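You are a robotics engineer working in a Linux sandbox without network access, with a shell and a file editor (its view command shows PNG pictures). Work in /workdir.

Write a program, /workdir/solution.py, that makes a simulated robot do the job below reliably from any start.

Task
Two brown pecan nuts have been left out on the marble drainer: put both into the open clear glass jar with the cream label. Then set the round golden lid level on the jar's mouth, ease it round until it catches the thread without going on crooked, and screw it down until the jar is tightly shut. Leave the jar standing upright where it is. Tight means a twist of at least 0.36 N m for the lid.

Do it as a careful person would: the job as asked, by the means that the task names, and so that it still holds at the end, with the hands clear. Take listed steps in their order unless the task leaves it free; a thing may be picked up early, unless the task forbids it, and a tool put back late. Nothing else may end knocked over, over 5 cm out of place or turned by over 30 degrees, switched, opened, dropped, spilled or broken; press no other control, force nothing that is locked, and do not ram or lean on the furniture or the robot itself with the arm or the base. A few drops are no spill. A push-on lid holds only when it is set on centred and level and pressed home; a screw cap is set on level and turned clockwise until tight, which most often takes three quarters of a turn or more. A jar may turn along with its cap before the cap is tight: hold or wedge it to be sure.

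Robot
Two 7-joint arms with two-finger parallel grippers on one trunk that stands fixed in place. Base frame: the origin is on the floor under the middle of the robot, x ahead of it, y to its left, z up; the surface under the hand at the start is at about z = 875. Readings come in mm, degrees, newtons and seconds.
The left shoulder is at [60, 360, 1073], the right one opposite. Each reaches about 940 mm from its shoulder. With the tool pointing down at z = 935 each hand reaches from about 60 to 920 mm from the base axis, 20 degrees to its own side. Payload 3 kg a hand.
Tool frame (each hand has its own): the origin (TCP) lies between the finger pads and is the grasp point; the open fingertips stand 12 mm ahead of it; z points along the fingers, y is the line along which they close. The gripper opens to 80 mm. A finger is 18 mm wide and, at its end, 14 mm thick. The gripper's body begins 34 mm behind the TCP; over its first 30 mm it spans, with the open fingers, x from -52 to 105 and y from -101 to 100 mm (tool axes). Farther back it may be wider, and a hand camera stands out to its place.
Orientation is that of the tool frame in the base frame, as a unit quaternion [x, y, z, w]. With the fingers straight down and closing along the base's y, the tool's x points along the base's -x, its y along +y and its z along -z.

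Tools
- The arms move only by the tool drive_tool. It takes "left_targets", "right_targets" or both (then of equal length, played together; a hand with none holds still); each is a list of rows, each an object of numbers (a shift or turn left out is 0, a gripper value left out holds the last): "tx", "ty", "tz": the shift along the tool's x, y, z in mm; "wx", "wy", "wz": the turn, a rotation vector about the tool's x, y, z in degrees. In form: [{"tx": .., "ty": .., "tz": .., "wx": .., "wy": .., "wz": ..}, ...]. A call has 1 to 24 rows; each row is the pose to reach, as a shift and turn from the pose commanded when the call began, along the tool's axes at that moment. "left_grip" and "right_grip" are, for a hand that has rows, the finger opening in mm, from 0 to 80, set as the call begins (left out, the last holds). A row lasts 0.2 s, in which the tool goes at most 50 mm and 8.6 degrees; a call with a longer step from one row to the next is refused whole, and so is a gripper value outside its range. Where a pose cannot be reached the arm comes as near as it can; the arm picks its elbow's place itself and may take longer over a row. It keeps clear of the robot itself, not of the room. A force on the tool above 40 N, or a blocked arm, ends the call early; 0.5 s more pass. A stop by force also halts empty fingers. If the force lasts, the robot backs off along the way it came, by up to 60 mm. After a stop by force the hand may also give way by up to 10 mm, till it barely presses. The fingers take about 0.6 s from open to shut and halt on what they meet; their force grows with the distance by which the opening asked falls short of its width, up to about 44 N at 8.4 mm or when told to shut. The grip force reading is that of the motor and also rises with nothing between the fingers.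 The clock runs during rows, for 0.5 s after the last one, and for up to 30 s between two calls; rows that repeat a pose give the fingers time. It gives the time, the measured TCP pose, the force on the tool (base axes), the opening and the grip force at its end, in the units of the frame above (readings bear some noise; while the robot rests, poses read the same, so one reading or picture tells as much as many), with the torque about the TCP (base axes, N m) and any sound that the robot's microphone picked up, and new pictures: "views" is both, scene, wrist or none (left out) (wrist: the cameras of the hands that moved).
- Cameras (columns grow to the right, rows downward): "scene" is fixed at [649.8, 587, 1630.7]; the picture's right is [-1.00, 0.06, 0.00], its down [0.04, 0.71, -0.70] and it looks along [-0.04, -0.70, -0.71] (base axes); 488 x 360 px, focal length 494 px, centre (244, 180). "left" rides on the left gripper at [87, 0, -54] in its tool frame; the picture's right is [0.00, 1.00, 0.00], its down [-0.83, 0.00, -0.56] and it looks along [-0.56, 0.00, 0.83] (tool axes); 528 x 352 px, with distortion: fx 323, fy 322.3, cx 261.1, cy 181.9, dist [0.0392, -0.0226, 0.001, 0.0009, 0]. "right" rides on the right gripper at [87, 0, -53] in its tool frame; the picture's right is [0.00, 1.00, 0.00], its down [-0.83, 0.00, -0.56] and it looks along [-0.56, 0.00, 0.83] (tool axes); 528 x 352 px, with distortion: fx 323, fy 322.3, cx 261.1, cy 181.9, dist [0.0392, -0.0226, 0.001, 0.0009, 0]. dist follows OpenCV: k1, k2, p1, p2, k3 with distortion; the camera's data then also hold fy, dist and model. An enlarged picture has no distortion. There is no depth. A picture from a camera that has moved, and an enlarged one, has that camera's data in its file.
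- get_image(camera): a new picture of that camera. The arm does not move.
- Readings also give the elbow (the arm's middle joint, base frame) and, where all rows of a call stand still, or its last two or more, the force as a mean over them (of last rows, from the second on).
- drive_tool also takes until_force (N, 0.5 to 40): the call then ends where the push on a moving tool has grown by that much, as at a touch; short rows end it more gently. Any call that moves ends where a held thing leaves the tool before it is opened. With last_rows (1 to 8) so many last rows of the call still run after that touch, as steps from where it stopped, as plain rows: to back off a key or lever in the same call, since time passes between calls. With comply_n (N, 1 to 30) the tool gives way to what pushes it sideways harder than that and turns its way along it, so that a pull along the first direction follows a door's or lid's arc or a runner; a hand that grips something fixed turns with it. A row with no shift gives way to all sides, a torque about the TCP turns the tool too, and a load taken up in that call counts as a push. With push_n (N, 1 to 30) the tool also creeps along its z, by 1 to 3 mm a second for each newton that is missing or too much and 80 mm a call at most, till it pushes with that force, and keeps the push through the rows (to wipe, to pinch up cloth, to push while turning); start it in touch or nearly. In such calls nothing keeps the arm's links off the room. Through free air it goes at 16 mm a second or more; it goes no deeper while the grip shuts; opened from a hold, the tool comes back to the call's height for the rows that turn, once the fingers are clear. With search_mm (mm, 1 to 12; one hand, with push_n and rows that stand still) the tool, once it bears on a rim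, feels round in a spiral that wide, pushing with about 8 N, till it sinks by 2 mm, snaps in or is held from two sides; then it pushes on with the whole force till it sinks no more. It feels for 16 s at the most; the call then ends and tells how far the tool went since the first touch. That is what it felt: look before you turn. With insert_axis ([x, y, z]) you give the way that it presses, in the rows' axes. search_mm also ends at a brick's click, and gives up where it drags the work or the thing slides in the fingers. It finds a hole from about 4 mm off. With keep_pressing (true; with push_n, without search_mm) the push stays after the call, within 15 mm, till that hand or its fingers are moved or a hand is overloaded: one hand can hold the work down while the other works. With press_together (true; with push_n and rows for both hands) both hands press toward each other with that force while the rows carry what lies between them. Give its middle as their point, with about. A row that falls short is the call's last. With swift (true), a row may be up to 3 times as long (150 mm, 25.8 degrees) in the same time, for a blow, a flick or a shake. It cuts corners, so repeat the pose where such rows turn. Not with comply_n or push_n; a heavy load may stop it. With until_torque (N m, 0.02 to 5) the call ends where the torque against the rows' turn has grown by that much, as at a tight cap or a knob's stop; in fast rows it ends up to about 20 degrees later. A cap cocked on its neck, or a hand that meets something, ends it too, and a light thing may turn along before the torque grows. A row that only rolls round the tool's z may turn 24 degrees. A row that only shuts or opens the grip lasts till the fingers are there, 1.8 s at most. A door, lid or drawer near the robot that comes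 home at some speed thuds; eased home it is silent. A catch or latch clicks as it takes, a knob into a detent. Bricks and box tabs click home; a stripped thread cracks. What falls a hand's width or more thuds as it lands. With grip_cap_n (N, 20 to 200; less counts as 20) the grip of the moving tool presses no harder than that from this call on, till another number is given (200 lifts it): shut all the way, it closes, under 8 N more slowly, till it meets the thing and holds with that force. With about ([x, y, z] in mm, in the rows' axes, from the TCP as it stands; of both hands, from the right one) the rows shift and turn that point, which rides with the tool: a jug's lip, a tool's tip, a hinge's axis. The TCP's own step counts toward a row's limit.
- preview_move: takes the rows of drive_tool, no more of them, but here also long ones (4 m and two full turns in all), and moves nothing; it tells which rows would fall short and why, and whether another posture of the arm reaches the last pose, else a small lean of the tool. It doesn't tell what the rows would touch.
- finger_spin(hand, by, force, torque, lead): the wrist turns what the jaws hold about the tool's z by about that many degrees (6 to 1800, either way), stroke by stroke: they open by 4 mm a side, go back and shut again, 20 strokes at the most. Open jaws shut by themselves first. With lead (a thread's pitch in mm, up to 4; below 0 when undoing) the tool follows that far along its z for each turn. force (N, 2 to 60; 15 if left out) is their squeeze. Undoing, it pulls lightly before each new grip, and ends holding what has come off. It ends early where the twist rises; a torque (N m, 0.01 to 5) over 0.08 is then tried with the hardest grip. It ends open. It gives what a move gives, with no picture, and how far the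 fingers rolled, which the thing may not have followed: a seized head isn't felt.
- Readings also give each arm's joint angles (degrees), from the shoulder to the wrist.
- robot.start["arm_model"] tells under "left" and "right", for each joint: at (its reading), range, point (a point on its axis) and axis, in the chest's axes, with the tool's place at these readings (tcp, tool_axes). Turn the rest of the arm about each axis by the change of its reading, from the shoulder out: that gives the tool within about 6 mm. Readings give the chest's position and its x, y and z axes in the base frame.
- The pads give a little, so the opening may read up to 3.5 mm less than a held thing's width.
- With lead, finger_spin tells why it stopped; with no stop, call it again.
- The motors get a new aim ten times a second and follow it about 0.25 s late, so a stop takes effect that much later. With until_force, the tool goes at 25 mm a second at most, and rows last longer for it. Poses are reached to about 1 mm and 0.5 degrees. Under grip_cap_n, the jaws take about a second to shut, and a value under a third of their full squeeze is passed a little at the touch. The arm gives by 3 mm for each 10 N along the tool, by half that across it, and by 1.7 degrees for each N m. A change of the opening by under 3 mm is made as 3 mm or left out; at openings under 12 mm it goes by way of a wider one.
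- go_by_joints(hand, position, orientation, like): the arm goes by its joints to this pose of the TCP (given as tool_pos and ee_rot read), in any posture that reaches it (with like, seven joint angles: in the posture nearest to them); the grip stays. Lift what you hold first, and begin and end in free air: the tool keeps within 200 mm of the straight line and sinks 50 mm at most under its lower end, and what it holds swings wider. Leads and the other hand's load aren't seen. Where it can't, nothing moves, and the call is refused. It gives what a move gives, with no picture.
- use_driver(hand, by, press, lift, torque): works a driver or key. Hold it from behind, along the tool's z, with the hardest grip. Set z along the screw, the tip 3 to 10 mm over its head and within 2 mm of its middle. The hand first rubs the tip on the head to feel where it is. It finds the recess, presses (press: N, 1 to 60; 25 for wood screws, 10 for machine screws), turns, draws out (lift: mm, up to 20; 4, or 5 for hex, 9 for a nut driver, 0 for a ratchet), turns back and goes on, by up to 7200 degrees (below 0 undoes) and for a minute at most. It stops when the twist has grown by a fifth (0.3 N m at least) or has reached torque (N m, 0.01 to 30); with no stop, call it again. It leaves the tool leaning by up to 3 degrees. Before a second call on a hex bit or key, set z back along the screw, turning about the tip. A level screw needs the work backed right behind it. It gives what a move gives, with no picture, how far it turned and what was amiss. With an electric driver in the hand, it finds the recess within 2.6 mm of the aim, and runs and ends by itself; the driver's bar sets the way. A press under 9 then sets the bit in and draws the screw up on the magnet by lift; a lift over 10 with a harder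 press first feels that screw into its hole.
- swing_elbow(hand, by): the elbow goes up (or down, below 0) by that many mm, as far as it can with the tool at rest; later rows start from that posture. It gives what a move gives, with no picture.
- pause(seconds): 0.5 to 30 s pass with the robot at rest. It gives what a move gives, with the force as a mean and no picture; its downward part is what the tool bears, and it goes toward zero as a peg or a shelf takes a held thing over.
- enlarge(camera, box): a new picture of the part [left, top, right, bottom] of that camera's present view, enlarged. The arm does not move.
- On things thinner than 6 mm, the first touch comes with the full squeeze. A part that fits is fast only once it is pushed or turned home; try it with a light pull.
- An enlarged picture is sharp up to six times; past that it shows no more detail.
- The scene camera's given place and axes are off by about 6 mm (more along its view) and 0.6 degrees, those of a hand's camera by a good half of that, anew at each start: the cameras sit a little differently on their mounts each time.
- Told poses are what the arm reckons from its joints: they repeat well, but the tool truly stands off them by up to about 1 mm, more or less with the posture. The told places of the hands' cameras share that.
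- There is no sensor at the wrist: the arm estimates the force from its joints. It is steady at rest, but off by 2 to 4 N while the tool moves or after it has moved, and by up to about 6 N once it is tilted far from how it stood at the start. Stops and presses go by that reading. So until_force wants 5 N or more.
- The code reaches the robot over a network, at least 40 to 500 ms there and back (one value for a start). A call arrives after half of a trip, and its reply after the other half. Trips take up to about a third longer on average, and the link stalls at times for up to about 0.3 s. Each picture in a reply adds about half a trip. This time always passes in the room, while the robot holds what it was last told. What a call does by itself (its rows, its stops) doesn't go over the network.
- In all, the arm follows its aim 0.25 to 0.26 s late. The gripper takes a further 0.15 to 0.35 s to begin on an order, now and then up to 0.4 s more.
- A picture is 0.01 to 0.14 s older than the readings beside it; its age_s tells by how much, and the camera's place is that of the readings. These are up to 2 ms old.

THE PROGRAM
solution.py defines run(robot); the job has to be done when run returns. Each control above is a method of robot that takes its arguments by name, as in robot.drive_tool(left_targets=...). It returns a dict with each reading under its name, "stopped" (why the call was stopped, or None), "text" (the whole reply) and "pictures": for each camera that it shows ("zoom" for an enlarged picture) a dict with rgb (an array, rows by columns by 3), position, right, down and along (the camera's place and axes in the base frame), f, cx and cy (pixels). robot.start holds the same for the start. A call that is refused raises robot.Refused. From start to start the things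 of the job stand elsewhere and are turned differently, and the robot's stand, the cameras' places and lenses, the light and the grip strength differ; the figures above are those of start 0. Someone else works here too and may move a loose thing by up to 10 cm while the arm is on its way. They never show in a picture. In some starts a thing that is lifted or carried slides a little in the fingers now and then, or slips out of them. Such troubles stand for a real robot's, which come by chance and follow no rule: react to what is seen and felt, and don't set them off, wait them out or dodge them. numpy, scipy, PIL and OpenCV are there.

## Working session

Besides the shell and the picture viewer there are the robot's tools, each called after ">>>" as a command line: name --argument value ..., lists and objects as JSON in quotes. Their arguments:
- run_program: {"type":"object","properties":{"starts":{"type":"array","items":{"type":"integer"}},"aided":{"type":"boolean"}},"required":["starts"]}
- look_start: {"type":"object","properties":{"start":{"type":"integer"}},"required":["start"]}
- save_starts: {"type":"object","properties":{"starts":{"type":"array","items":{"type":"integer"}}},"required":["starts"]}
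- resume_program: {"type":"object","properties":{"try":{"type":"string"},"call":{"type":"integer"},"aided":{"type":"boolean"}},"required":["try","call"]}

Start 0 reads:
time: 0.0
left_tool_pos: [476.1, 301.5, 1219.4]
left_ee_rot: [0.0, 1.0, 0.0, 0.0]
left_force: [0.0, 0.0, 0.0]
left_wrist_torque: [0.0, 0.0, 0.0]
left_grip_width: 80.0
left_finger_force: 0.1
left_joint angles: [2.7, -25.2, 4.2, 122.5, 1.8, 82.6, 6.3]
left_elbow: [-0.0, 357.0, 1393.9]
right_tool_pos: [520.3, -190.4, 1292.6]
right_ee_rot: [0.0, 1.0, 0.0, 0.0]
right_force: [0.0, 0.0, 0.0]
right_wrist_torque: [0.0, 0.0, 0.0]
right_grip_width: 80.0
right_finger_force: 0.0
right_joint angles: [13.0, -10.7, 6.3, 97.9, 1.2, 92.7, 19.3]
right_elbow: [79.0, -346.0, 1399.0]
chest position: [-0.1, 0.3, 1073.0]
chest axes: [[1.0, -0.0002, 0.0], [0.0002, 1.0, 0.0], [0.0, 0.0, 1.0]]
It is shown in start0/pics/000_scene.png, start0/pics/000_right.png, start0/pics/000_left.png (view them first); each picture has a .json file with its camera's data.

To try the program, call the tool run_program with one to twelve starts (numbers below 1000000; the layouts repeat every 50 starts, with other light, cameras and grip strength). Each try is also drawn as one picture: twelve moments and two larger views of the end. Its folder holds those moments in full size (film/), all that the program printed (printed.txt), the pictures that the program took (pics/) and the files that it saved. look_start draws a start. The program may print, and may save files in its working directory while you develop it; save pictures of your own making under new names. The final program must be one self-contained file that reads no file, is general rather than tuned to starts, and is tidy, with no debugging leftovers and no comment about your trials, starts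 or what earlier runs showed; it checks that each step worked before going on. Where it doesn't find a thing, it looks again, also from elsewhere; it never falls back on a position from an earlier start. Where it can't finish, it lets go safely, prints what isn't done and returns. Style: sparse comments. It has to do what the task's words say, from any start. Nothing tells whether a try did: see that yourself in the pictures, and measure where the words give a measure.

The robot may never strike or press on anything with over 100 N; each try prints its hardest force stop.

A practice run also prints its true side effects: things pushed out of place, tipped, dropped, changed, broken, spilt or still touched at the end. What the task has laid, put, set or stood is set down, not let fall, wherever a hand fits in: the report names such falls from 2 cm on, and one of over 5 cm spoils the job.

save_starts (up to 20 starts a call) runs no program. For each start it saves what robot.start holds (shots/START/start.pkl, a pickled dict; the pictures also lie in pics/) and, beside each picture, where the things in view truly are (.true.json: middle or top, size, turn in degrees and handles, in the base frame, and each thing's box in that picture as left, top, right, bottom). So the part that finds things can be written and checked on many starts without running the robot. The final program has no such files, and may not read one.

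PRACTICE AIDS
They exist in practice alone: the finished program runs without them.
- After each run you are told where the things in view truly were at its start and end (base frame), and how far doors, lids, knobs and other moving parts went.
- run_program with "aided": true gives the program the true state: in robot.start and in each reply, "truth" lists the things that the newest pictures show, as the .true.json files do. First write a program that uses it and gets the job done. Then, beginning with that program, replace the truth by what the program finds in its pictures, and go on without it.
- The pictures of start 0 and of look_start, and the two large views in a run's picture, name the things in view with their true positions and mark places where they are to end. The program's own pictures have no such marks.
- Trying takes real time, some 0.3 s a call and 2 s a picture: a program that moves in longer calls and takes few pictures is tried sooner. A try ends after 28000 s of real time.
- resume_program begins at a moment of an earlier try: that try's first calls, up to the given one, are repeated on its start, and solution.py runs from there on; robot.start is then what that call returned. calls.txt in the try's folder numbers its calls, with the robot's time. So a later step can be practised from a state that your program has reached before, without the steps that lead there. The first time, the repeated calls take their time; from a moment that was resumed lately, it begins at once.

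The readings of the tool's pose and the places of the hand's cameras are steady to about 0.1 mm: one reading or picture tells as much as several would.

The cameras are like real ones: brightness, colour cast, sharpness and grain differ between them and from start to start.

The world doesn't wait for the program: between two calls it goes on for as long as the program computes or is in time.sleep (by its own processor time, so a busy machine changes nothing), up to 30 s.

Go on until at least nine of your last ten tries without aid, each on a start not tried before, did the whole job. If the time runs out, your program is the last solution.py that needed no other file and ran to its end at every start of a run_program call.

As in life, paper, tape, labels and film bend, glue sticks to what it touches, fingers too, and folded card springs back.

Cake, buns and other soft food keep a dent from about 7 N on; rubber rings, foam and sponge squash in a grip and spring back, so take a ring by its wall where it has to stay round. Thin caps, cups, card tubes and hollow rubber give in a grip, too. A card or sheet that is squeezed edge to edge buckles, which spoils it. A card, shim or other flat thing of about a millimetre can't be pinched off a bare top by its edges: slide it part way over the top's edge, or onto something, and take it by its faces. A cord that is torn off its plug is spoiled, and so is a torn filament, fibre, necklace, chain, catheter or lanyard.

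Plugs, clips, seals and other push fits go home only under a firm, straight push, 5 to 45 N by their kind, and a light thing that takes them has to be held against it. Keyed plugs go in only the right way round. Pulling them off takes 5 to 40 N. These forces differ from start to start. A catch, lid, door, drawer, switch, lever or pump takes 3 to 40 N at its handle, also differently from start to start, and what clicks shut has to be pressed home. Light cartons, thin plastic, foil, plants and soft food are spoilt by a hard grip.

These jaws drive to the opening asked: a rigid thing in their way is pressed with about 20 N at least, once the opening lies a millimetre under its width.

```bash
cd /workdir; ls -laR . | head -50; cat start0/pics/*.json; nproc; free -g; python3 -c "import cv2, scipy, numpy; print(cv2.__version__, scipy.__version__, numpy.__version__)"; pip list 2>/dev/null
```

```text
.:
total 16
drwxr-xr-x  4 agent agent 4096 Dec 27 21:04 .
drwxr-xr-x 22 root  root  4096 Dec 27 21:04 ..
drwxr-xr-x  2 agent agent 4096 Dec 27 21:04 pics
drwxr-xr-x  3 agent agent 4096 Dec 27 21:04 start0

./pics:
total 8
drwxr-xr-x 2 agent agent 4096 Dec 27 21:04 .
drwxr-xr-x 4 agent agent 4096 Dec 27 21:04 ..

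./start0:
total 12
drwxr-xr-x 3 agent agent 4096 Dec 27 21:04 .
drwxr-xr-x 4 agent agent 4096 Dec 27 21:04 ..
drwxr-xr-x 2 agent agent 4096 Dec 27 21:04 pics

./start0/pics:
total 816
drwxr-xr-x 2 agent agent   4096 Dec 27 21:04 .
drwxr-xr-x 3 agent agent   4096 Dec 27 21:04 ..
-rw-r--r-- 1 agent agent    272 Jan  1  1970 000_left.json
-rw-r--r-- 1 agent agent 253590 Jan  1  1970 000_left.png
-rw-r--r-- 1 agent agent    272 Jan  1  1970 000_right.json
-rw-r--r-- 1 agent agent 284054 Jan  1  1970 000_right.png
-rw-r--r-- 1 agent agent    196 Jan  1  1970 000_scene.json
-rw-r--r-- 1 agent agent 270577 Jan  1  1970 000_scene.png
{"position": [389.6, 302.6, 1272.2], "right": [0.0018, 1.0, -0.0003], "down": [0.8269, -0.0013, 0.5622], "along": [0.5622, -0.0012, -0.8269], "f": 323.0, "cx": 261.1, "cy": 181.9, "fy": 322.3, "dist": [0.0392, -0.0226, 0.001, 0.0009, 0], "model": "radial", "age_s": 0.034}{"position": [432.8, -190.6, 1345.9], "right": [0.0019, 1.0, 0.0005], "down": [0.8262, -0.0018, 0.5634], "along": [0.5634, -0.0005, -0.8262], "f": 323.0, "cx": 261.1, "cy": 181.9, "fy": 322.3, "dist": [0.0392, -0.0226, 0.001, 0.0009, 0], "model": "radial", "age_s": 0.049}{"position": [649.8, 587.0, 1630.7], "right": [-0.9985, 0.0554, 0.0], "down": [0.0393, 0.7096, -0.7035], "along": [-0.0389, -0.7024, -0.7107], "f": 494.5, "cx": 244.0, "cy": 180.0, "age_s": 0.068}2
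               total        used        free      shared  buff/cache   available
Mem:               3           0           3           0           0           3
Swap:              0           0           0
4.12.0 1.16.1 2.3.5
```

View /workdir/start0/pics/000_scene.png

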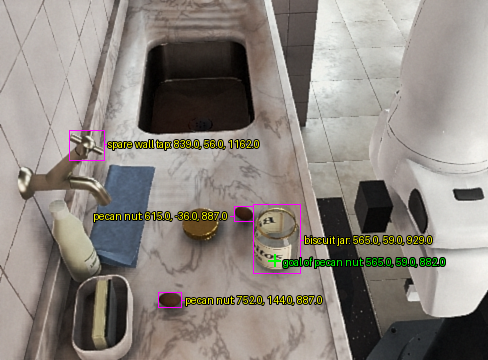

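View /workdir/start0/pics/000_right.png

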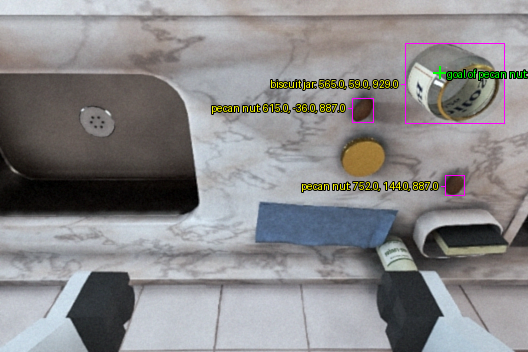

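View /workdir/start0/pics/000_left.png

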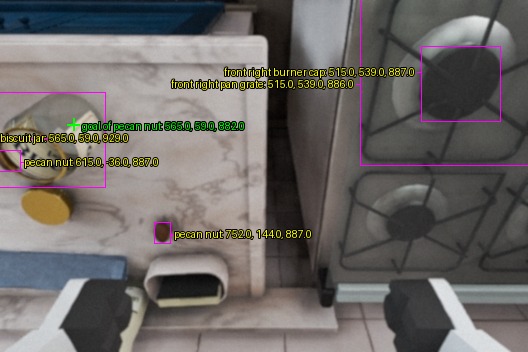

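>>> save_starts --starts '[0,1,2,3,4,5,6,7,8,9,10,11,12,13,14,15,16,17,18,19]'

```text
shots/0: start.pkl, pics/000_scene.true.json, pics/000_right.true.json, pics/000_left.true.json
shots/1: start.pkl, pics/000_scene.true.json, pics/000_right.true.json, pics/000_left.true.json
shots/2: start.pkl, pics/000_scene.true.json, pics/000_right.true.json, pics/000_left.true.json
shots/3: start.pkl, pics/000_scene.true.json, pics/000_right.true.json, pics/000_left.true.json
shots/4: start.pkl, pics/000_scene.true.json, pics/000_right.true.json, pics/000_left.true.json
shots/5: start.pkl, pics/000_scene.true.json, pics/000_right.true.json, pics/000_left.true.json
shots/6: start.pkl, pics/000_scene.true.json, pics/000_right.true.json, pics/000_left.true.json
shots/7: start.pkl, pics/000_scene.true.json, pics/000_right.true.json, pics/000_left.true.json
shots/8: start.pkl, pics/000_scene.true.json, pics/000_right.true.json, pics/000_left.true.json
shots/9: start.pkl, pics/000_scene.true.json, pics/000_right.true.json, pics/000_left.true.json
shots/10: start.pkl, pics/000_scene.true.json, pics/000_right.true.json, pics/000_left.true.json
shots/11: start.pkl, pics/000_scene.true.json, pics/000_right.true.json, pics/000_left.true.json
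shots/12: start.pkl, pics/000_scene.true.json, pics/000_right.true.json, pics/000_left.true.json
shots/13: start.pkl, pics/000_scene.true.json, pics/000_right.true.json, pics/000_left.true.json
shots/14: start.pkl, pics/000_scene.true.json, pics/000_right.true.json, pics/000_left.true.json
shots/15: start.pkl, pics/000_scene.true.json, pics/000_right.true.json, pics/000_left.true.json
shots/16: start.pkl, pics/000_scene.true.json, pics/000_right.true.json, pics/000_left.true.json
shots/17: start.pkl, pics/000_scene.true.json, pics/000_right.true.json, pics/000_left.true.json
shots/18: start.pkl, pics/000_scene.true.json, pics/000_right.true.json, pics/000_left.true.json
shots/19: start.pkl, pics/000_scene.true.json, pics/000_right.true.json, pics/000_left.true.json
```

```bash
cd /workdir; ls shots/0 shots/0/pics; cat shots/0/pics/*.true.json; python3 -c "
import pickle
s=pickle.load(open('shots/0/start.pkl','rb'))
for k,v in s.items():
    if k=='pictures':
        for c,p in v.items(): print(c,{a:(b if a!='rgb' else b.shape) for a,b in p.items()})
    else: print(k,':',v)
"
```

```text
shots/0:
pics
start.pkl

shots/0/pics:
000_left.json
000_left.png
000_left.true.json
000_right.json
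000_right.png
000_right.true.json
000_scene.json
000_scene.png
000_scene.true.json
{"time_s": 0.0, "things": [{"name": "pecan nut", "centre": [615.0, -36.0, 887.0], "size": [40.0, 22.0, 25.0], "yaw": 151.0, "tilt": 0, "foot_top_z": [875.0, 900.0], "box": [-1, 150, 20, 171]}, {"name": "biscuit jar", "centre": [565.0, 59.0, 929.0], "size": [80.0, 80.0, 108.0], "yaw": 92.0, "tilt": 0, "foot_top_z": [875.0, 983.0], "box": [-10, 92, 105, 187]}, {"name": "pecan nut", "centre": [752.0, 144.0, 887.0], "size": [40.0, 22.0, 25.0], "yaw": -4.0, "tilt": 0, "foot_top_z": [875.0, 900.0], "box": [154, 222, 170, 243]}, {"name": "front right pan grate", "centre": [515.0, 539.0, 886.0], "size": [206.0, 206.0, 36.0], "yaw": -90.0, "tilt": 0, "foot_top_z": [868.0, 904.0], "box": [360, -1, 536, 165]}, {"name": "front right burner cap", "centre": [515.0, 539.0, 887.0], "size": [86.0, 86.0, 8.0], "yaw": -90.0, "tilt": 0, "foot_top_z": [883.0, 891.0], "box": [421, 46, 500, 121]}, {"name": "spare wall tap", "centre": [839.0, 56.0, 1162.0], "handles": [[838.0, 56.0, 1163.0]], "moves": "turns", "axis": [-0.67, 0.08, 0.74], "pivot": [849.0, 55.0, 1151.0], "now": 0.0, "shut_open": [0.0, 120.0]}]}{"time_s": 0.0, "things": [{"name": "pecan nut", "centre": [615.0, -36.0, 887.0], "size": [40.0, 22.0, 25.0], "yaw": 151.0, "tilt": 0, "foot_top_z": [875.0, 900.0], "box": [352, 98, 373, 122]}, {"name": "biscuit jar", "centre": [565.0, 59.0, 929.0], "size": [80.0, 80.0, 108.0], "yaw": 92.0, "tilt": 0, "foot_top_z": [875.0, 983.0], "box": [405, 43, 504, 123]}, {"name": "pecan nut", "centre": [752.0, 144.0, 887.0], "size": [40.0, 22.0, 25.0], "yaw": -4.0, "tilt": 0, "foot_top_z": [875.0, 900.0], "box": [445, 175, 464, 195]}, {"name": "front right pan grate", "centre": [515.0, 539.0, 886.0], "size": [206.0, 206.0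, 36.0], "yaw": -90.0, "tilt": 0, "foot_top_z": [868.0, 904.0]}, {"name": "front right burner cap", "centre": [515.0, 539.0, 887.0], "size": [86.0, 86.0, 8.0], "yaw": -90.0, "tilt": 0, "foot_top_z": [883.0, 891.0]}, {"name": "spare wall tap", "centre": [839.0, 56.0, 1162.0], "handles": [[838.0, 56.0, 1163.0]], "moves": "turns", "axis": [-0.67, 0.08, 0.74], "pivot": [849.0, 55.0, 1151.0], "now": 0.0, "shut_open": [0.0, 120.0]}]}{"time_s": 0.0, "things": [{"name": "pecan nut", "centre": [615.0, -36.0, 887.0], "size": [40.0, 22.0, 25.0], "yaw": 151.0, "tilt": 0, "foot_top_z": [875.0, 900.0], "box": [234, 206, 253, 221]}, {"name": "biscuit jar", "centre": [565.0, 59.0, 929.0], "size": [80.0, 80.0, 108.0], "yaw": 92.0, "tilt": 0, "foot_top_z": [875.0, 983.0], "box": [253, 204, 300, 273]}, {"name": "pecan nut", "centre": [752.0, 144.0, 887.0], "size": [40.0, 22.0, 25.0], "yaw": -4.0, "tilt": 0, "foot_top_z": [875.0, 900.0], "box": [158, 292, 181, 307]}, {"name": "front right pan grate", "centre": [515.0, 539.0, 886.0], "size": [206.0, 206.0, 36.0], "yaw": -90.0, "tilt": 0, "foot_top_z": [868.0, 904.0]}, {"name": "front right burner cap", "centre": [515.0, 539.0, 887.0], "size": [86.0, 86.0, 8.0], "yaw": -90.0, "tilt": 0, "foot_top_z": [883.0, 891.0]}, {"name": "spare wall tap", "centre": [839.0, 56.0, 1162.0], "handles": [[838.0, 56.0, 1163.0]], "moves": "turns", "axis": [-0.67, 0.08, 0.74], "pivot": [849.0, 55.0, 1151.0], "now": 0.0, "shut_open": [0.0, 120.0], "box": [69, 130, 104, 160]}]}stopped : None
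text : time: 0.0
left_tool_pos: [476.1, 301.5, 1219.4]
left_ee_rot: [0.0, 1.0, 0.0, 0.0]
left_force: [0.0, 0.0, 0.0]
left_wrist_torque: [0.0, 0.0, 0.0]
left_grip_width: 80.0
left_finger_force: 0.1
left_joint angles: [2.7, -25.2, 4.2, 122.5, 1.8, 82.6, 6.3]
left_elbow: [-0.0, 357.0, 1393.9]
right_tool_pos: [520.3, -190.4, 1292.6]
right_ee_rot: [0.0, 1.0, 0.0, 0.0]
right_force: [0.0, 0.0, 0.0]
right_wrist_torque: [0.0, 0.0, 0.0]
right_grip_width: 80.0
right_finger_force: 0.0
right_joint angles: [13.0, -10.7, 6.3, 97.9, 1.2, 92.7, 19.3]
right_elbow: [79.0, -346.0, 1399.0]
chest position: [-0.1, 0.3, 1073.0]
chest axes: [[1.0, -0.0002, 0.0], [0.0002, 1.0, 0.0], [0.0, 0.0, 1.0]]
time : 0.0
left_tool_pos : [476.1, 301.5, 1219.4]
left_ee_rot : [0.0, 1.0, 0.0, 0.0]
left_force : [0.0, 0.0, 0.0]
left_wrist_torque : [0.0, 0.0, 0.0]
left_grip_width : 80.0
left_finger_force : 0.1
left_joint angles : [2.7, -25.2, 4.2, 122.5, 1.8, 82.6, 6.3]
left_elbow : [-0.0, 357.0, 1393.9]
right_tool_pos : [520.3, -190.4, 1292.6]
right_ee_rot : [0.0, 1.0, 0.0, 0.0]
right_force : [0.0, 0.0, 0.0]
right_wrist_torque : [0.0, 0.0, 0.0]
right_grip_width : 80.0
right_finger_force : 0.0
right_joint angles : [13.0, -10.7, 6.3, 97.9, 1.2, 92.7, 19.3]
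right_elbow : [79.0, -346.0, 1399.0]
chest position : [-0.1, 0.3, 1073.0]
chest axes : [[1.0, -0.0002, 0.0], [0.0002, 1.0, 0.0], [0.0, 0.0, 1.0]]
scene {'position': array([ 649.8,  587. , 1630.7]), 'right': array([-0.9985,  0.0554,  0.    ]), 'down': array([ 0.0393,  0.7096, -0.7035]), 'along': array([-0.0389, -0.7024, -0.7107]), 'f': 494.5, 'cx': 244.0, 'cy': 180.0, 'age_s': 0.068, 'rgb': (360, 488, 3)}
right {'position': array([ 432.8, -190.6, 1345.9]), 'right': array([1.9e-03, 1.0e+00, 5.0e-04]), 'down': array([ 0.8262, -0.0018,  0.5634]), 'along': array([ 5.634e-01, -5.000e-04, -8.262e-01]), 'f': 323.0, 'cx': 261.1, 'cy': 181.9, 'fy': 322.3, 'dist': array([ 0.0392, -0.0226,  0.001 ,  0.0009,  0.    ]), 'model': 'radial', 'age_s': 0.049, 'rgb': (352, 528, 3)}
left {'position': array([ 389.6,  302.6, 1272.2]), 'right': array([ 1.8e-03,  1.0e+00, -3.0e-04]), 'down': array([ 0.8269, -0.0013,  0.5622]), 'along': array([ 0.5622, -0.0012, -0.8269]), 'f': 323.0, 'cx': 261.1, 'cy': 181.9, 'fy': 322.3, 'dist': array([ 0.0392, -0.0226,  0.001 ,  0.0009,  0.    ]), 'model': 'radial', 'age_s': 0.034, 'rgb': (352, 528, 3)}
arm_model : {'left': {'at': [2.75, -25.17, 4.18, 122.51, 1.79, 82.61, 6.27], 'range': [[-164.0, 164.0], [-99.0, 99.0], [-164.0, 164.0], [6.0, 174.0], [-164.0, 164.0], [-33.0, 179.0], [-209.0, 119.0]], 'point': [[60.0, 360.0, 0.0], [60.0, 360.0, 0.0], [-74.2, 366.4, 286.0], [-0.1, 356.9, 321.0], [388.6, 311.3, 353.3], [388.6, 311.3, 353.3], [476.1, 301.7, 246.3]], 'axis': [[0.0, 0.0, -1.0], [0.0479, 0.9989, 0.0], [0.4248, -0.0204, -0.9051], [0.1138, 0.993, 0.031], [-0.9857, 0.1089, 0.1288], [0.1098, 0.994, 0.0001], [0.0002, -0.0001, 1.0]], 'slides': [False, False, False, False, False, False, False], 'tcp': [476.1, 301.7, 146.3], 'tool_axes': [[-1.0, 0.0006, 0.0002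], [0.0006, 1.0, 0.0001], [-0.0002, 0.0001, -1.0]]}, 'right': {'at': [12.99, -10.69, 6.32, 97.87, 1.2, 92.69, 19.3], 'range': [[-164.0, 164.0], [-99.0, 99.0], [-164.0, 164.0], [6.0, 174.0], [-164.0, 164.0], [-33.0, 179.0], [-209.0, 119.0]], 'point': [[60.0, -360.0, 0.0], [60.0, -360.0, 0.0], [2.9, -373.2, 310.5], [79.3, -346.2, 325.7], [437.1, -219.4, 426.6], [437.1, -219.4, 426.6], [520.3, -190.3, 319.7]], 'axis': [[0.0, 0.0, 1.0], [-0.2249, 0.9744, 0.0], [-0.1808, -0.0417, 0.9826], [-0.3289, 0.9441, -0.0204], [0.9429, 0.3295, 0.0481], [-0.3299, 0.944, 0.0005], [0.0009, 0.0008, -1.0]], 'slides': [False, False, False, False, False, False, False], 'tcp': [520.4, -190.2, 219.7], 'tool_axes': [[-1.0, 0.0006, -0.0009], [0.0006, 1.0, 0.0008], [0.0009, 0.0008, -1.0]]}}
```

```bash
cd /workdir; cat > show_truth.py <<'E'
import json,pickle,sys,glob,os
for s in sorted(int(x) for x in os.listdir('shots')):
    st=pickle.load(open(f'shots/{s}/start.pkl','rb'))
    t=json.load(open(f'shots/{s}/pics/000_scene.true.json'))['things']
    print(s,'L',st['left_tool_pos'],'R',st['right_tool_pos'],'cam',st['pictures']['scene']['position'], st['chest position'])
    for x in t:
        if 'burner' in x['name'] or 'grate' in x['name']: continue
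        print('    ',x['name'],x['centre'],x.get('size'),x.get('yaw'),x.get('foot_top_z'))
E
python3 show_truth.py
python3 -c "
from PIL import Image
for cam in ['scene','left','right']:
  for g in range(2):
    ims=[Image.open(f'shots/{s}/pics/000_{cam}.png') for s in range(g*10,g*10+10)]
    w,h=ims[0].size
    M=Image.new('RGB',(w*4,h*3))
    for i,im in enumerate(ims): M.paste(im,((i%4)*w,(i//4)*h))
    M.save(f'/tmp/m_{cam}{g}.png')
"
```

```text
0 L [476.1, 301.5, 1219.4] R [520.3, -190.4, 1292.6] cam [ 649.8  587.  1630.7] [-0.1, 0.3, 1073.0]
     pecan nut [615.0, -36.0, 887.0] [40.0, 22.0, 25.0] 151.0 [875.0, 900.0]
     biscuit jar [565.0, 59.0, 929.0] [80.0, 80.0, 108.0] 92.0 [875.0, 983.0]
     pecan nut [752.0, 144.0, 887.0] [40.0, 22.0, 25.0] -4.0 [875.0, 900.0]
     spare wall tap [839.0, 56.0, 1162.0] None None None
1 L [577.9, 115.6, 1219.1] R [513.6, -327.4, 1255.3] cam [ 249.7 -744.  1537.7] [0.1, -0.1, 1072.8]
     pecan nut [685.0, -153.0, 887.0] [40.0, 22.0, 25.0] 162.0 [875.0, 900.0]
     biscuit jar [480.0, -100.0, 930.0] [80.0, 80.0, 108.0] 84.0 [875.0, 985.0]
     pecan nut [701.0, 97.0, 887.0] [40.0, 22.0, 25.0] -50.0 [875.0, 900.0]
     lid [650.0, -20.0, 882.0] [68.0, 68.0, 15.0] -90.0 [875.0, 890.0]
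     dish sponge [798.0, 185.0, 913.0] None None None
     dish soap bottle [854.0, 71.0, 967.0] [52.0, 52.0, 183.0] -80.0 [875.0, 1059.0]
     sponge caddy [805.0, 175.0, 896.0] [135.0, 85.0, 42.0] -86.0 [875.0, 917.0]
     blue sink cloth [805.0, -66.0, 877.0] None None None
2 L [550.9, 327.2, 1258.9] R [460.2, -154.1, 1284.2] cam [ 228.4  586.3 1713. ] [-0.1, -0.1, 1073.0]
     pecan nut [691.0, -112.0, 887.0] [40.0, 22.0, 25.0] 153.0 [875.0, 900.0]
     biscuit jar [479.0, 115.0, 930.0] [80.0, 80.0, 108.0] -138.0 [874.0, 986.0]
     pecan nut [629.0, 162.0, 887.0] [40.0, 22.0, 25.0] -61.0 [875.0, 900.0]
     dish sponge [798.0, 185.0, 913.0] None None None
3 L [547.7, 228.5, 1275.5] R [577.2, -268.9, 1268.1] cam [ 218.7  660.  1499.2] [0.1, -0.2, 1073.1]
     pecan nut [644.0, -267.0, 887.0] [40.0, 22.0, 25.0] 139.0 [875.0, 900.0]
     biscuit jar [499.0, -34.0, 929.0] [80.0, 80.0, 108.0] 113.0 [875.0, 983.0]
     pecan nut [522.0, 152.0, 887.0] [40.0, 22.0, 25.0] -105.0 [875.0, 900.0]
     sink tap [744.0, -562.0, 1176.0] None None None
     lid [650.0, -70.0, 882.0] [68.0, 68.0, 15.0] -90.0 [875.0, 890.0]
4 L [550.3, 264.4, 1243.8] R [623.8, -260.0, 1197.5] cam [ 826.1 -445.1 1693.4] [-0.0, 0.0, 1073.0]
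     pecan nut [621.0, -247.0, 887.0] [40.0, 22.0, 25.0] 57.0 [875.0, 900.0]
     biscuit jar [530.0, 44.0, 930.0] [80.0, 80.0, 108.0] -119.0 [874.0, 985.0]
     pecan nut [773.0, 71.0, 887.0] [40.0, 22.0, 25.0] 56.0 [875.0, 900.0]
     spare wall tap [839.0, 56.0, 1162.0] None None None
     lid [700.0, -20.0, 882.0] [68.0, 68.0, 15.0] -90.0 [875.0, 890.0]
     blue sink cloth [855.0, -67.0, 877.0] None None None
5 L [519.9, 139.1, 1236.7] R [525.4, -320.6, 1195.7] cam [ 657.3  606.8 1501.3] [0.1, -0.1, 1073.1]
     pecan nut [585.0, -258.0, 887.0] [40.0, 22.0, 25.0] 177.0 [875.0, 900.0]
     biscuit jar [545.0, -76.0, 929.0] [80.0, 80.0, 108.0] 46.0 [875.0, 983.0]
     pecan nut [685.0, 156.0, 887.0] [40.0, 22.0, 25.0] -135.0 [875.0, 900.0]
     spare wall tap [789.0, 6.0, 1162.0] None None None
     sink tap [744.0, -562.0, 1176.0] None None None
     lid [650.0, -70.0, 882.0] [68.0, 68.0, 15.0] -90.0 [875.0, 890.0]
     dish sponge [798.0, 135.0, 913.0] None None None
6 L [492.2, 154.3, 1271.0] R [466.1, -294.3, 1251.7] cam [ 721.7  482.2 1607.8] [0.1, 0.1, 1073.2]
     pecan nut [703.0, -124.0, 887.0] [40.0, 22.0, 25.0] -6.0 [875.0, 900.0]
     biscuit jar [503.0, -86.0, 929.0] [80.0, 80.0, 108.0] 135.0 [875.0, 983.0]
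     pecan nut [722.0, 63.0, 887.0] [40.0, 22.0, 25.0] 13.0 [875.0, 900.0]
     spare wall tap [789.0, 56.0, 1162.0] None None None
     sink tap [744.0, -512.0, 1176.0] None None None
7 L [540.2, 188.8, 1234.4] R [585.9, -237.4, 1292.0] cam [  283.3 -1011.3  1647.4] [-0.0, 0.2, 1073.0]
     pecan nut [606.0, -190.0, 887.0] [40.0, 22.0, 25.0] 82.0 [875.0, 900.0]
     biscuit jar [462.0, 26.0, 929.0] [80.0, 80.0, 108.0] 72.0 [875.0, 983.0]
     pecan nut [587.0, 122.0, 887.0] [40.0, 22.0, 25.0] -45.0 [875.0, 900.0]
     spare wall tap [739.0, 106.0, 1162.0] None None None
     sink tap [694.0, -462.0, 1176.0] None None None
     dish sponge [748.0, 235.0, 913.0] None None None
     lid [600.0, 30.0, 882.0] [68.0, 68.0, 15.0] -90.0 [875.0, 890.0]
     dish soap bottle [804.0, 121.0, 967.0] [52.0, 52.0, 183.0] -80.0 [875.0, 1059.0]
     sponge caddy [755.0, 225.0, 896.0] [135.0, 85.0, 42.0] -86.0 [875.0, 917.0]
8 L [544.0, 208.7, 1217.0] R [447.4, -304.1, 1255.2] cam [  11.4 -538.8 1500.3] [-0.1, -0.1, 1073.1]
     pecan nut [656.0, -256.0, 887.0] [40.0, 22.0, 25.0] 1.0 [875.0, 900.0]
     biscuit jar [518.0, -107.0, 929.0] [80.0, 80.0, 108.0] 162.0 [875.0, 983.0]
     pecan nut [720.0, 139.0, 887.0] [40.0, 22.0, 25.0] -90.0 [875.0, 900.0]
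     spare wall tap [789.0, 56.0, 1162.0] None None None
     dish sponge [798.0, 185.0, 913.0] None None None
     lid [650.0, -20.0, 882.0] [68.0, 68.0, 15.0] -90.0 [875.0, 890.0]
     sponge caddy [805.0, 175.0, 896.0] [135.0, 85.0, 42.0] -86.0 [875.0, 917.0]
     dish soap bottle [854.0, 71.0, 967.0] [52.0, 52.0, 183.0] -80.0 [875.0, 1059.0]
9 L [620.0, 192.6, 1230.8] R [559.5, -254.6, 1201.3] cam [ 799.4  545.8 1551.6] [-0.0, -0.1, 1072.9]
     pecan nut [613.0, -184.0, 887.0] [40.0, 22.0, 25.0] -61.0 [875.0, 900.0]
     biscuit jar [584.0, -82.0, 929.0] [80.0, 80.0, 108.0] -91.0 [875.0, 983.0]
     pecan nut [750.0, 128.0, 887.0] [40.0, 22.0, 25.0] -31.0 [875.0, 900.0]
     spare wall tap [839.0, 56.0, 1162.0] None None None
     sink tap [794.0, -512.0, 1176.0] None None None
     dish sponge [848.0, 185.0, 913.0] None None None
     lid [700.0, -20.0, 882.0] [68.0, 68.0, 15.0] -90.0 [875.0, 890.0]
     sponge caddy [855.0, 175.0, 896.0] [135.0, 85.0, 42.0] -86.0 [875.0, 917.0]
     dish soap bottle [904.0, 71.0, 967.0] [52.0, 52.0, 183.0] -80.0 [875.0, 1059.0]
10 L [463.4, 229.6, 1201.2] R [614.7, -252.6, 1201.5] cam [ 436.1  905.9 1675.8] [-0.0, -0.2, 1073.0]
     pecan nut [635.0, -11.0, 887.0] [40.0, 22.0, 25.0] 75.0 [875.0, 900.0]
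     biscuit jar [531.0, 30.0, 929.0] [80.0, 80.0, 108.0] -90.0 [875.0, 984.0]
     pecan nut [556.0, 109.0, 887.0] [40.0, 22.0, 25.0] 110.0 [875.0, 900.0]
     sink tap [794.0, -462.0, 1176.0] None None None
     spare wall tap [839.0, 106.0, 1162.0] None None None
     lid [700.0, 30.0, 882.0] [68.0, 68.0, 15.0] -90.0 [875.0, 890.0]
11 L [504.0, 261.1, 1228.3] R [565.0, -169.5, 1216.4] cam [ 720.   478.  1773.3] [-0.1, -0.2, 1073.0]
     pecan nut [729.0, -139.0, 887.0] [40.0, 22.0, 25.0] -105.0 [875.0, 900.0]
     biscuit jar [511.0, 55.0, 929.0] [80.0, 80.0, 108.0] 31.0 [875.0, 983.0]
     pecan nut [671.0, 255.0, 887.0] [40.0, 22.0, 25.0] -82.0 [875.0, 900.0]
     spare wall tap [789.0, 56.0, 1162.0] None None None
     lid [650.0, -20.0, 882.0] [68.0, 68.0, 15.0] -90.0 [875.0, 890.0]
     blue sink cloth [805.0, -67.0, 877.0] None None None
     dish sponge [798.0, 185.0, 913.0] None None None
12 L [457.4, 161.3, 1304.1] R [600.4, -337.3, 1237.7] cam [ 391.1 -737.8 1495.8] [-0.0, 0.2, 1073.1]
     pecan nut [734.0, -150.0, 887.0] [40.0, 22.0, 25.0] -158.0 [875.0, 900.0]
     biscuit jar [530.0, -94.0, 930.0] [80.0, 80.0, 108.0] 134.0 [874.0, 985.0]
     pecan nut [620.0, 56.0, 887.0] [40.0, 22.0, 25.0] 86.0 [875.0, 900.0]
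13 L [564.2, 267.2, 1273.3] R [615.1, -237.9, 1280.3] cam [ 140.7  645.  1484.1] [-0.0, -0.1, 1072.9]
     pecan nut [642.0, -155.0, 887.0] [40.0, 22.0, 25.0] 155.0 [875.0, 900.0]
     biscuit jar [476.0, 18.0, 929.0] [80.0, 80.0, 108.0] 152.0 [875.0, 983.0]
     pecan nut [606.0, 170.0, 887.0] [40.0, 22.0, 25.0] -152.0 [875.0, 900.0]
     spare wall tap [739.0, 6.0, 1162.0] None None None
     sink tap [694.0, -562.0, 1176.0] None None None
     dish sponge [748.0, 135.0, 913.0] None None None
     lid [600.0, -70.0, 882.0] [68.0, 68.0, 15.0] -90.0 [875.0, 890.0]
     blue sink cloth [755.0, -117.0, 877.0] None None None
14 L [462.3, 299.2, 1211.2] R [577.6, -122.2, 1284.9] cam [ 308.9 -518.3 1549.7] [0.0, -0.1, 1073.0]
     pecan nut [697.0, -77.0, 887.0] [40.0, 22.0, 25.0] 45.0 [875.0, 900.0]
     biscuit jar [566.0, 128.0, 929.0] [80.0, 80.0, 108.0] 165.0 [875.0, 983.0]
     pecan nut [640.0, 269.0, 887.0] [40.0, 22.0, 25.0] -120.0 [875.0, 900.0]
     spare wall tap [789.0, 106.0, 1162.0] None None None
     lid [650.0, 30.0, 882.0] [68.0, 68.0, 15.0] -90.0 [875.0, 890.0]
15 L [513.6, 115.0, 1271.5] R [395.4, -338.6, 1235.3] cam [ 725.3  414.8 1614.7] [0.1, -0.1, 1073.0]
     pecan nut [636.0, -242.0, 887.0] [40.0, 22.0, 25.0] -77.0 [875.0, 900.0]
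     biscuit jar [486.0, -198.0, 929.0] [80.0, 80.0, 108.0] -83.0 [875.0, 983.0]
     pecan nut [658.0, 67.0, 887.0] [40.0, 22.0, 25.0] -36.0 [875.0, 900.0]
     spare wall tap [789.0, 6.0, 1162.0] None None None
     sink tap [744.0, -562.0, 1176.0] None None None
     lid [650.0, -70.0, 882.0] [68.0, 68.0, 15.0] -90.0 [875.0, 890.0]
16 L [605.5, 290.7, 1297.0] R [548.9, -152.2, 1249.8] cam [ 124.4 -564.5 1481.5] [-0.1, -0.1, 1073.3]
     pecan nut [607.0, -213.0, 887.0] [40.0, 22.0, 25.0] 125.0 [875.0, 900.0]
     biscuit jar [542.0, 50.0, 929.0] [80.0, 80.0, 108.0] 160.0 [875.0, 983.0]
     pecan nut [694.0, 198.0, 887.0] [40.0, 22.0, 25.0] 73.0 [875.0, 900.0]
     spare wall tap [839.0, 56.0, 1162.0] None None None
     lid [700.0, -20.0, 882.0] [68.0, 68.0, 15.0] -90.0 [875.0, 890.0]
17 L [507.2, 271.3, 1218.4] R [557.9, -207.0, 1287.0] cam [ 801.1  346.6 1721.1] [-0.1, 0.1, 1073.0]
     pecan nut [626.0, -65.0, 887.0] [40.0, 22.0, 25.0] 71.0 [875.0, 900.0]
     biscuit jar [531.0, 126.0, 929.0] [80.0, 80.0, 108.0] -52.0 [875.0, 983.0]
     pecan nut [695.0, 163.0, 887.0] [40.0, 22.0, 25.0] 123.0 [875.0, 900.0]
     spare wall tap [839.0, 56.0, 1162.0] None None None
18 L [509.1, 247.5, 1253.6] R [515.5, -122.2, 1214.1] cam [ 729.7  537.  1645.2] [0.3, -0.1, 1072.9]
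     pecan nut [628.0, -122.0, 887.0] [40.0, 22.0, 25.0] 84.0 [875.0, 900.0]
     biscuit jar [521.0, 84.0, 929.0] [80.0, 80.0, 108.0] -145.0 [875.0, 983.0]
     pecan nut [626.0, 164.0, 887.0] [40.0, 22.0, 25.0] 68.0 [875.0, 900.0]
     spare wall tap [789.0, 56.0, 1162.0] None None None
     lid [650.0, -20.0, 882.0] [68.0, 68.0, 15.0] -90.0 [875.0, 890.0]
     blue sink cloth [805.0, -67.0, 877.0] None None None
19 L [571.7, 192.2, 1271.1] R [562.1, -342.8, 1290.8] cam [ 148.9 -698.7 1501.1] [0.2, -0.0, 1072.9]
     pecan nut [513.0, -136.0, 887.0] [40.0, 22.0, 25.0] 126.0 [875.0, 900.0]
     biscuit jar [478.0, -42.0, 930.0] [80.0, 80.0, 108.0] 59.0 [874.0, 986.0]
     pecan nut [498.0, 103.0, 887.0] [40.0, 22.0, 25.0] -16.0 [875.0, 900.0]
     sink tap [744.0, -512.0, 1176.0] None None None
     spare wall tap [789.0, 56.0, 1162.0] None None None
     dish sponge [798.0, 185.0, 913.0] None None None
     lid [650.0, -20.0, 882.0] [68.0, 68.0, 15.0] -90.0 [875.0, 890.0]
     dish soap bottle [854.0, 71.0, 967.0] [52.0, 52.0, 183.0] -80.0 [875.0, 1059.0]
     sponge caddy [805.0, 175.0, 896.0] [135.0, 85.0, 42.0] -86.0 [875.0, 917.0]
```

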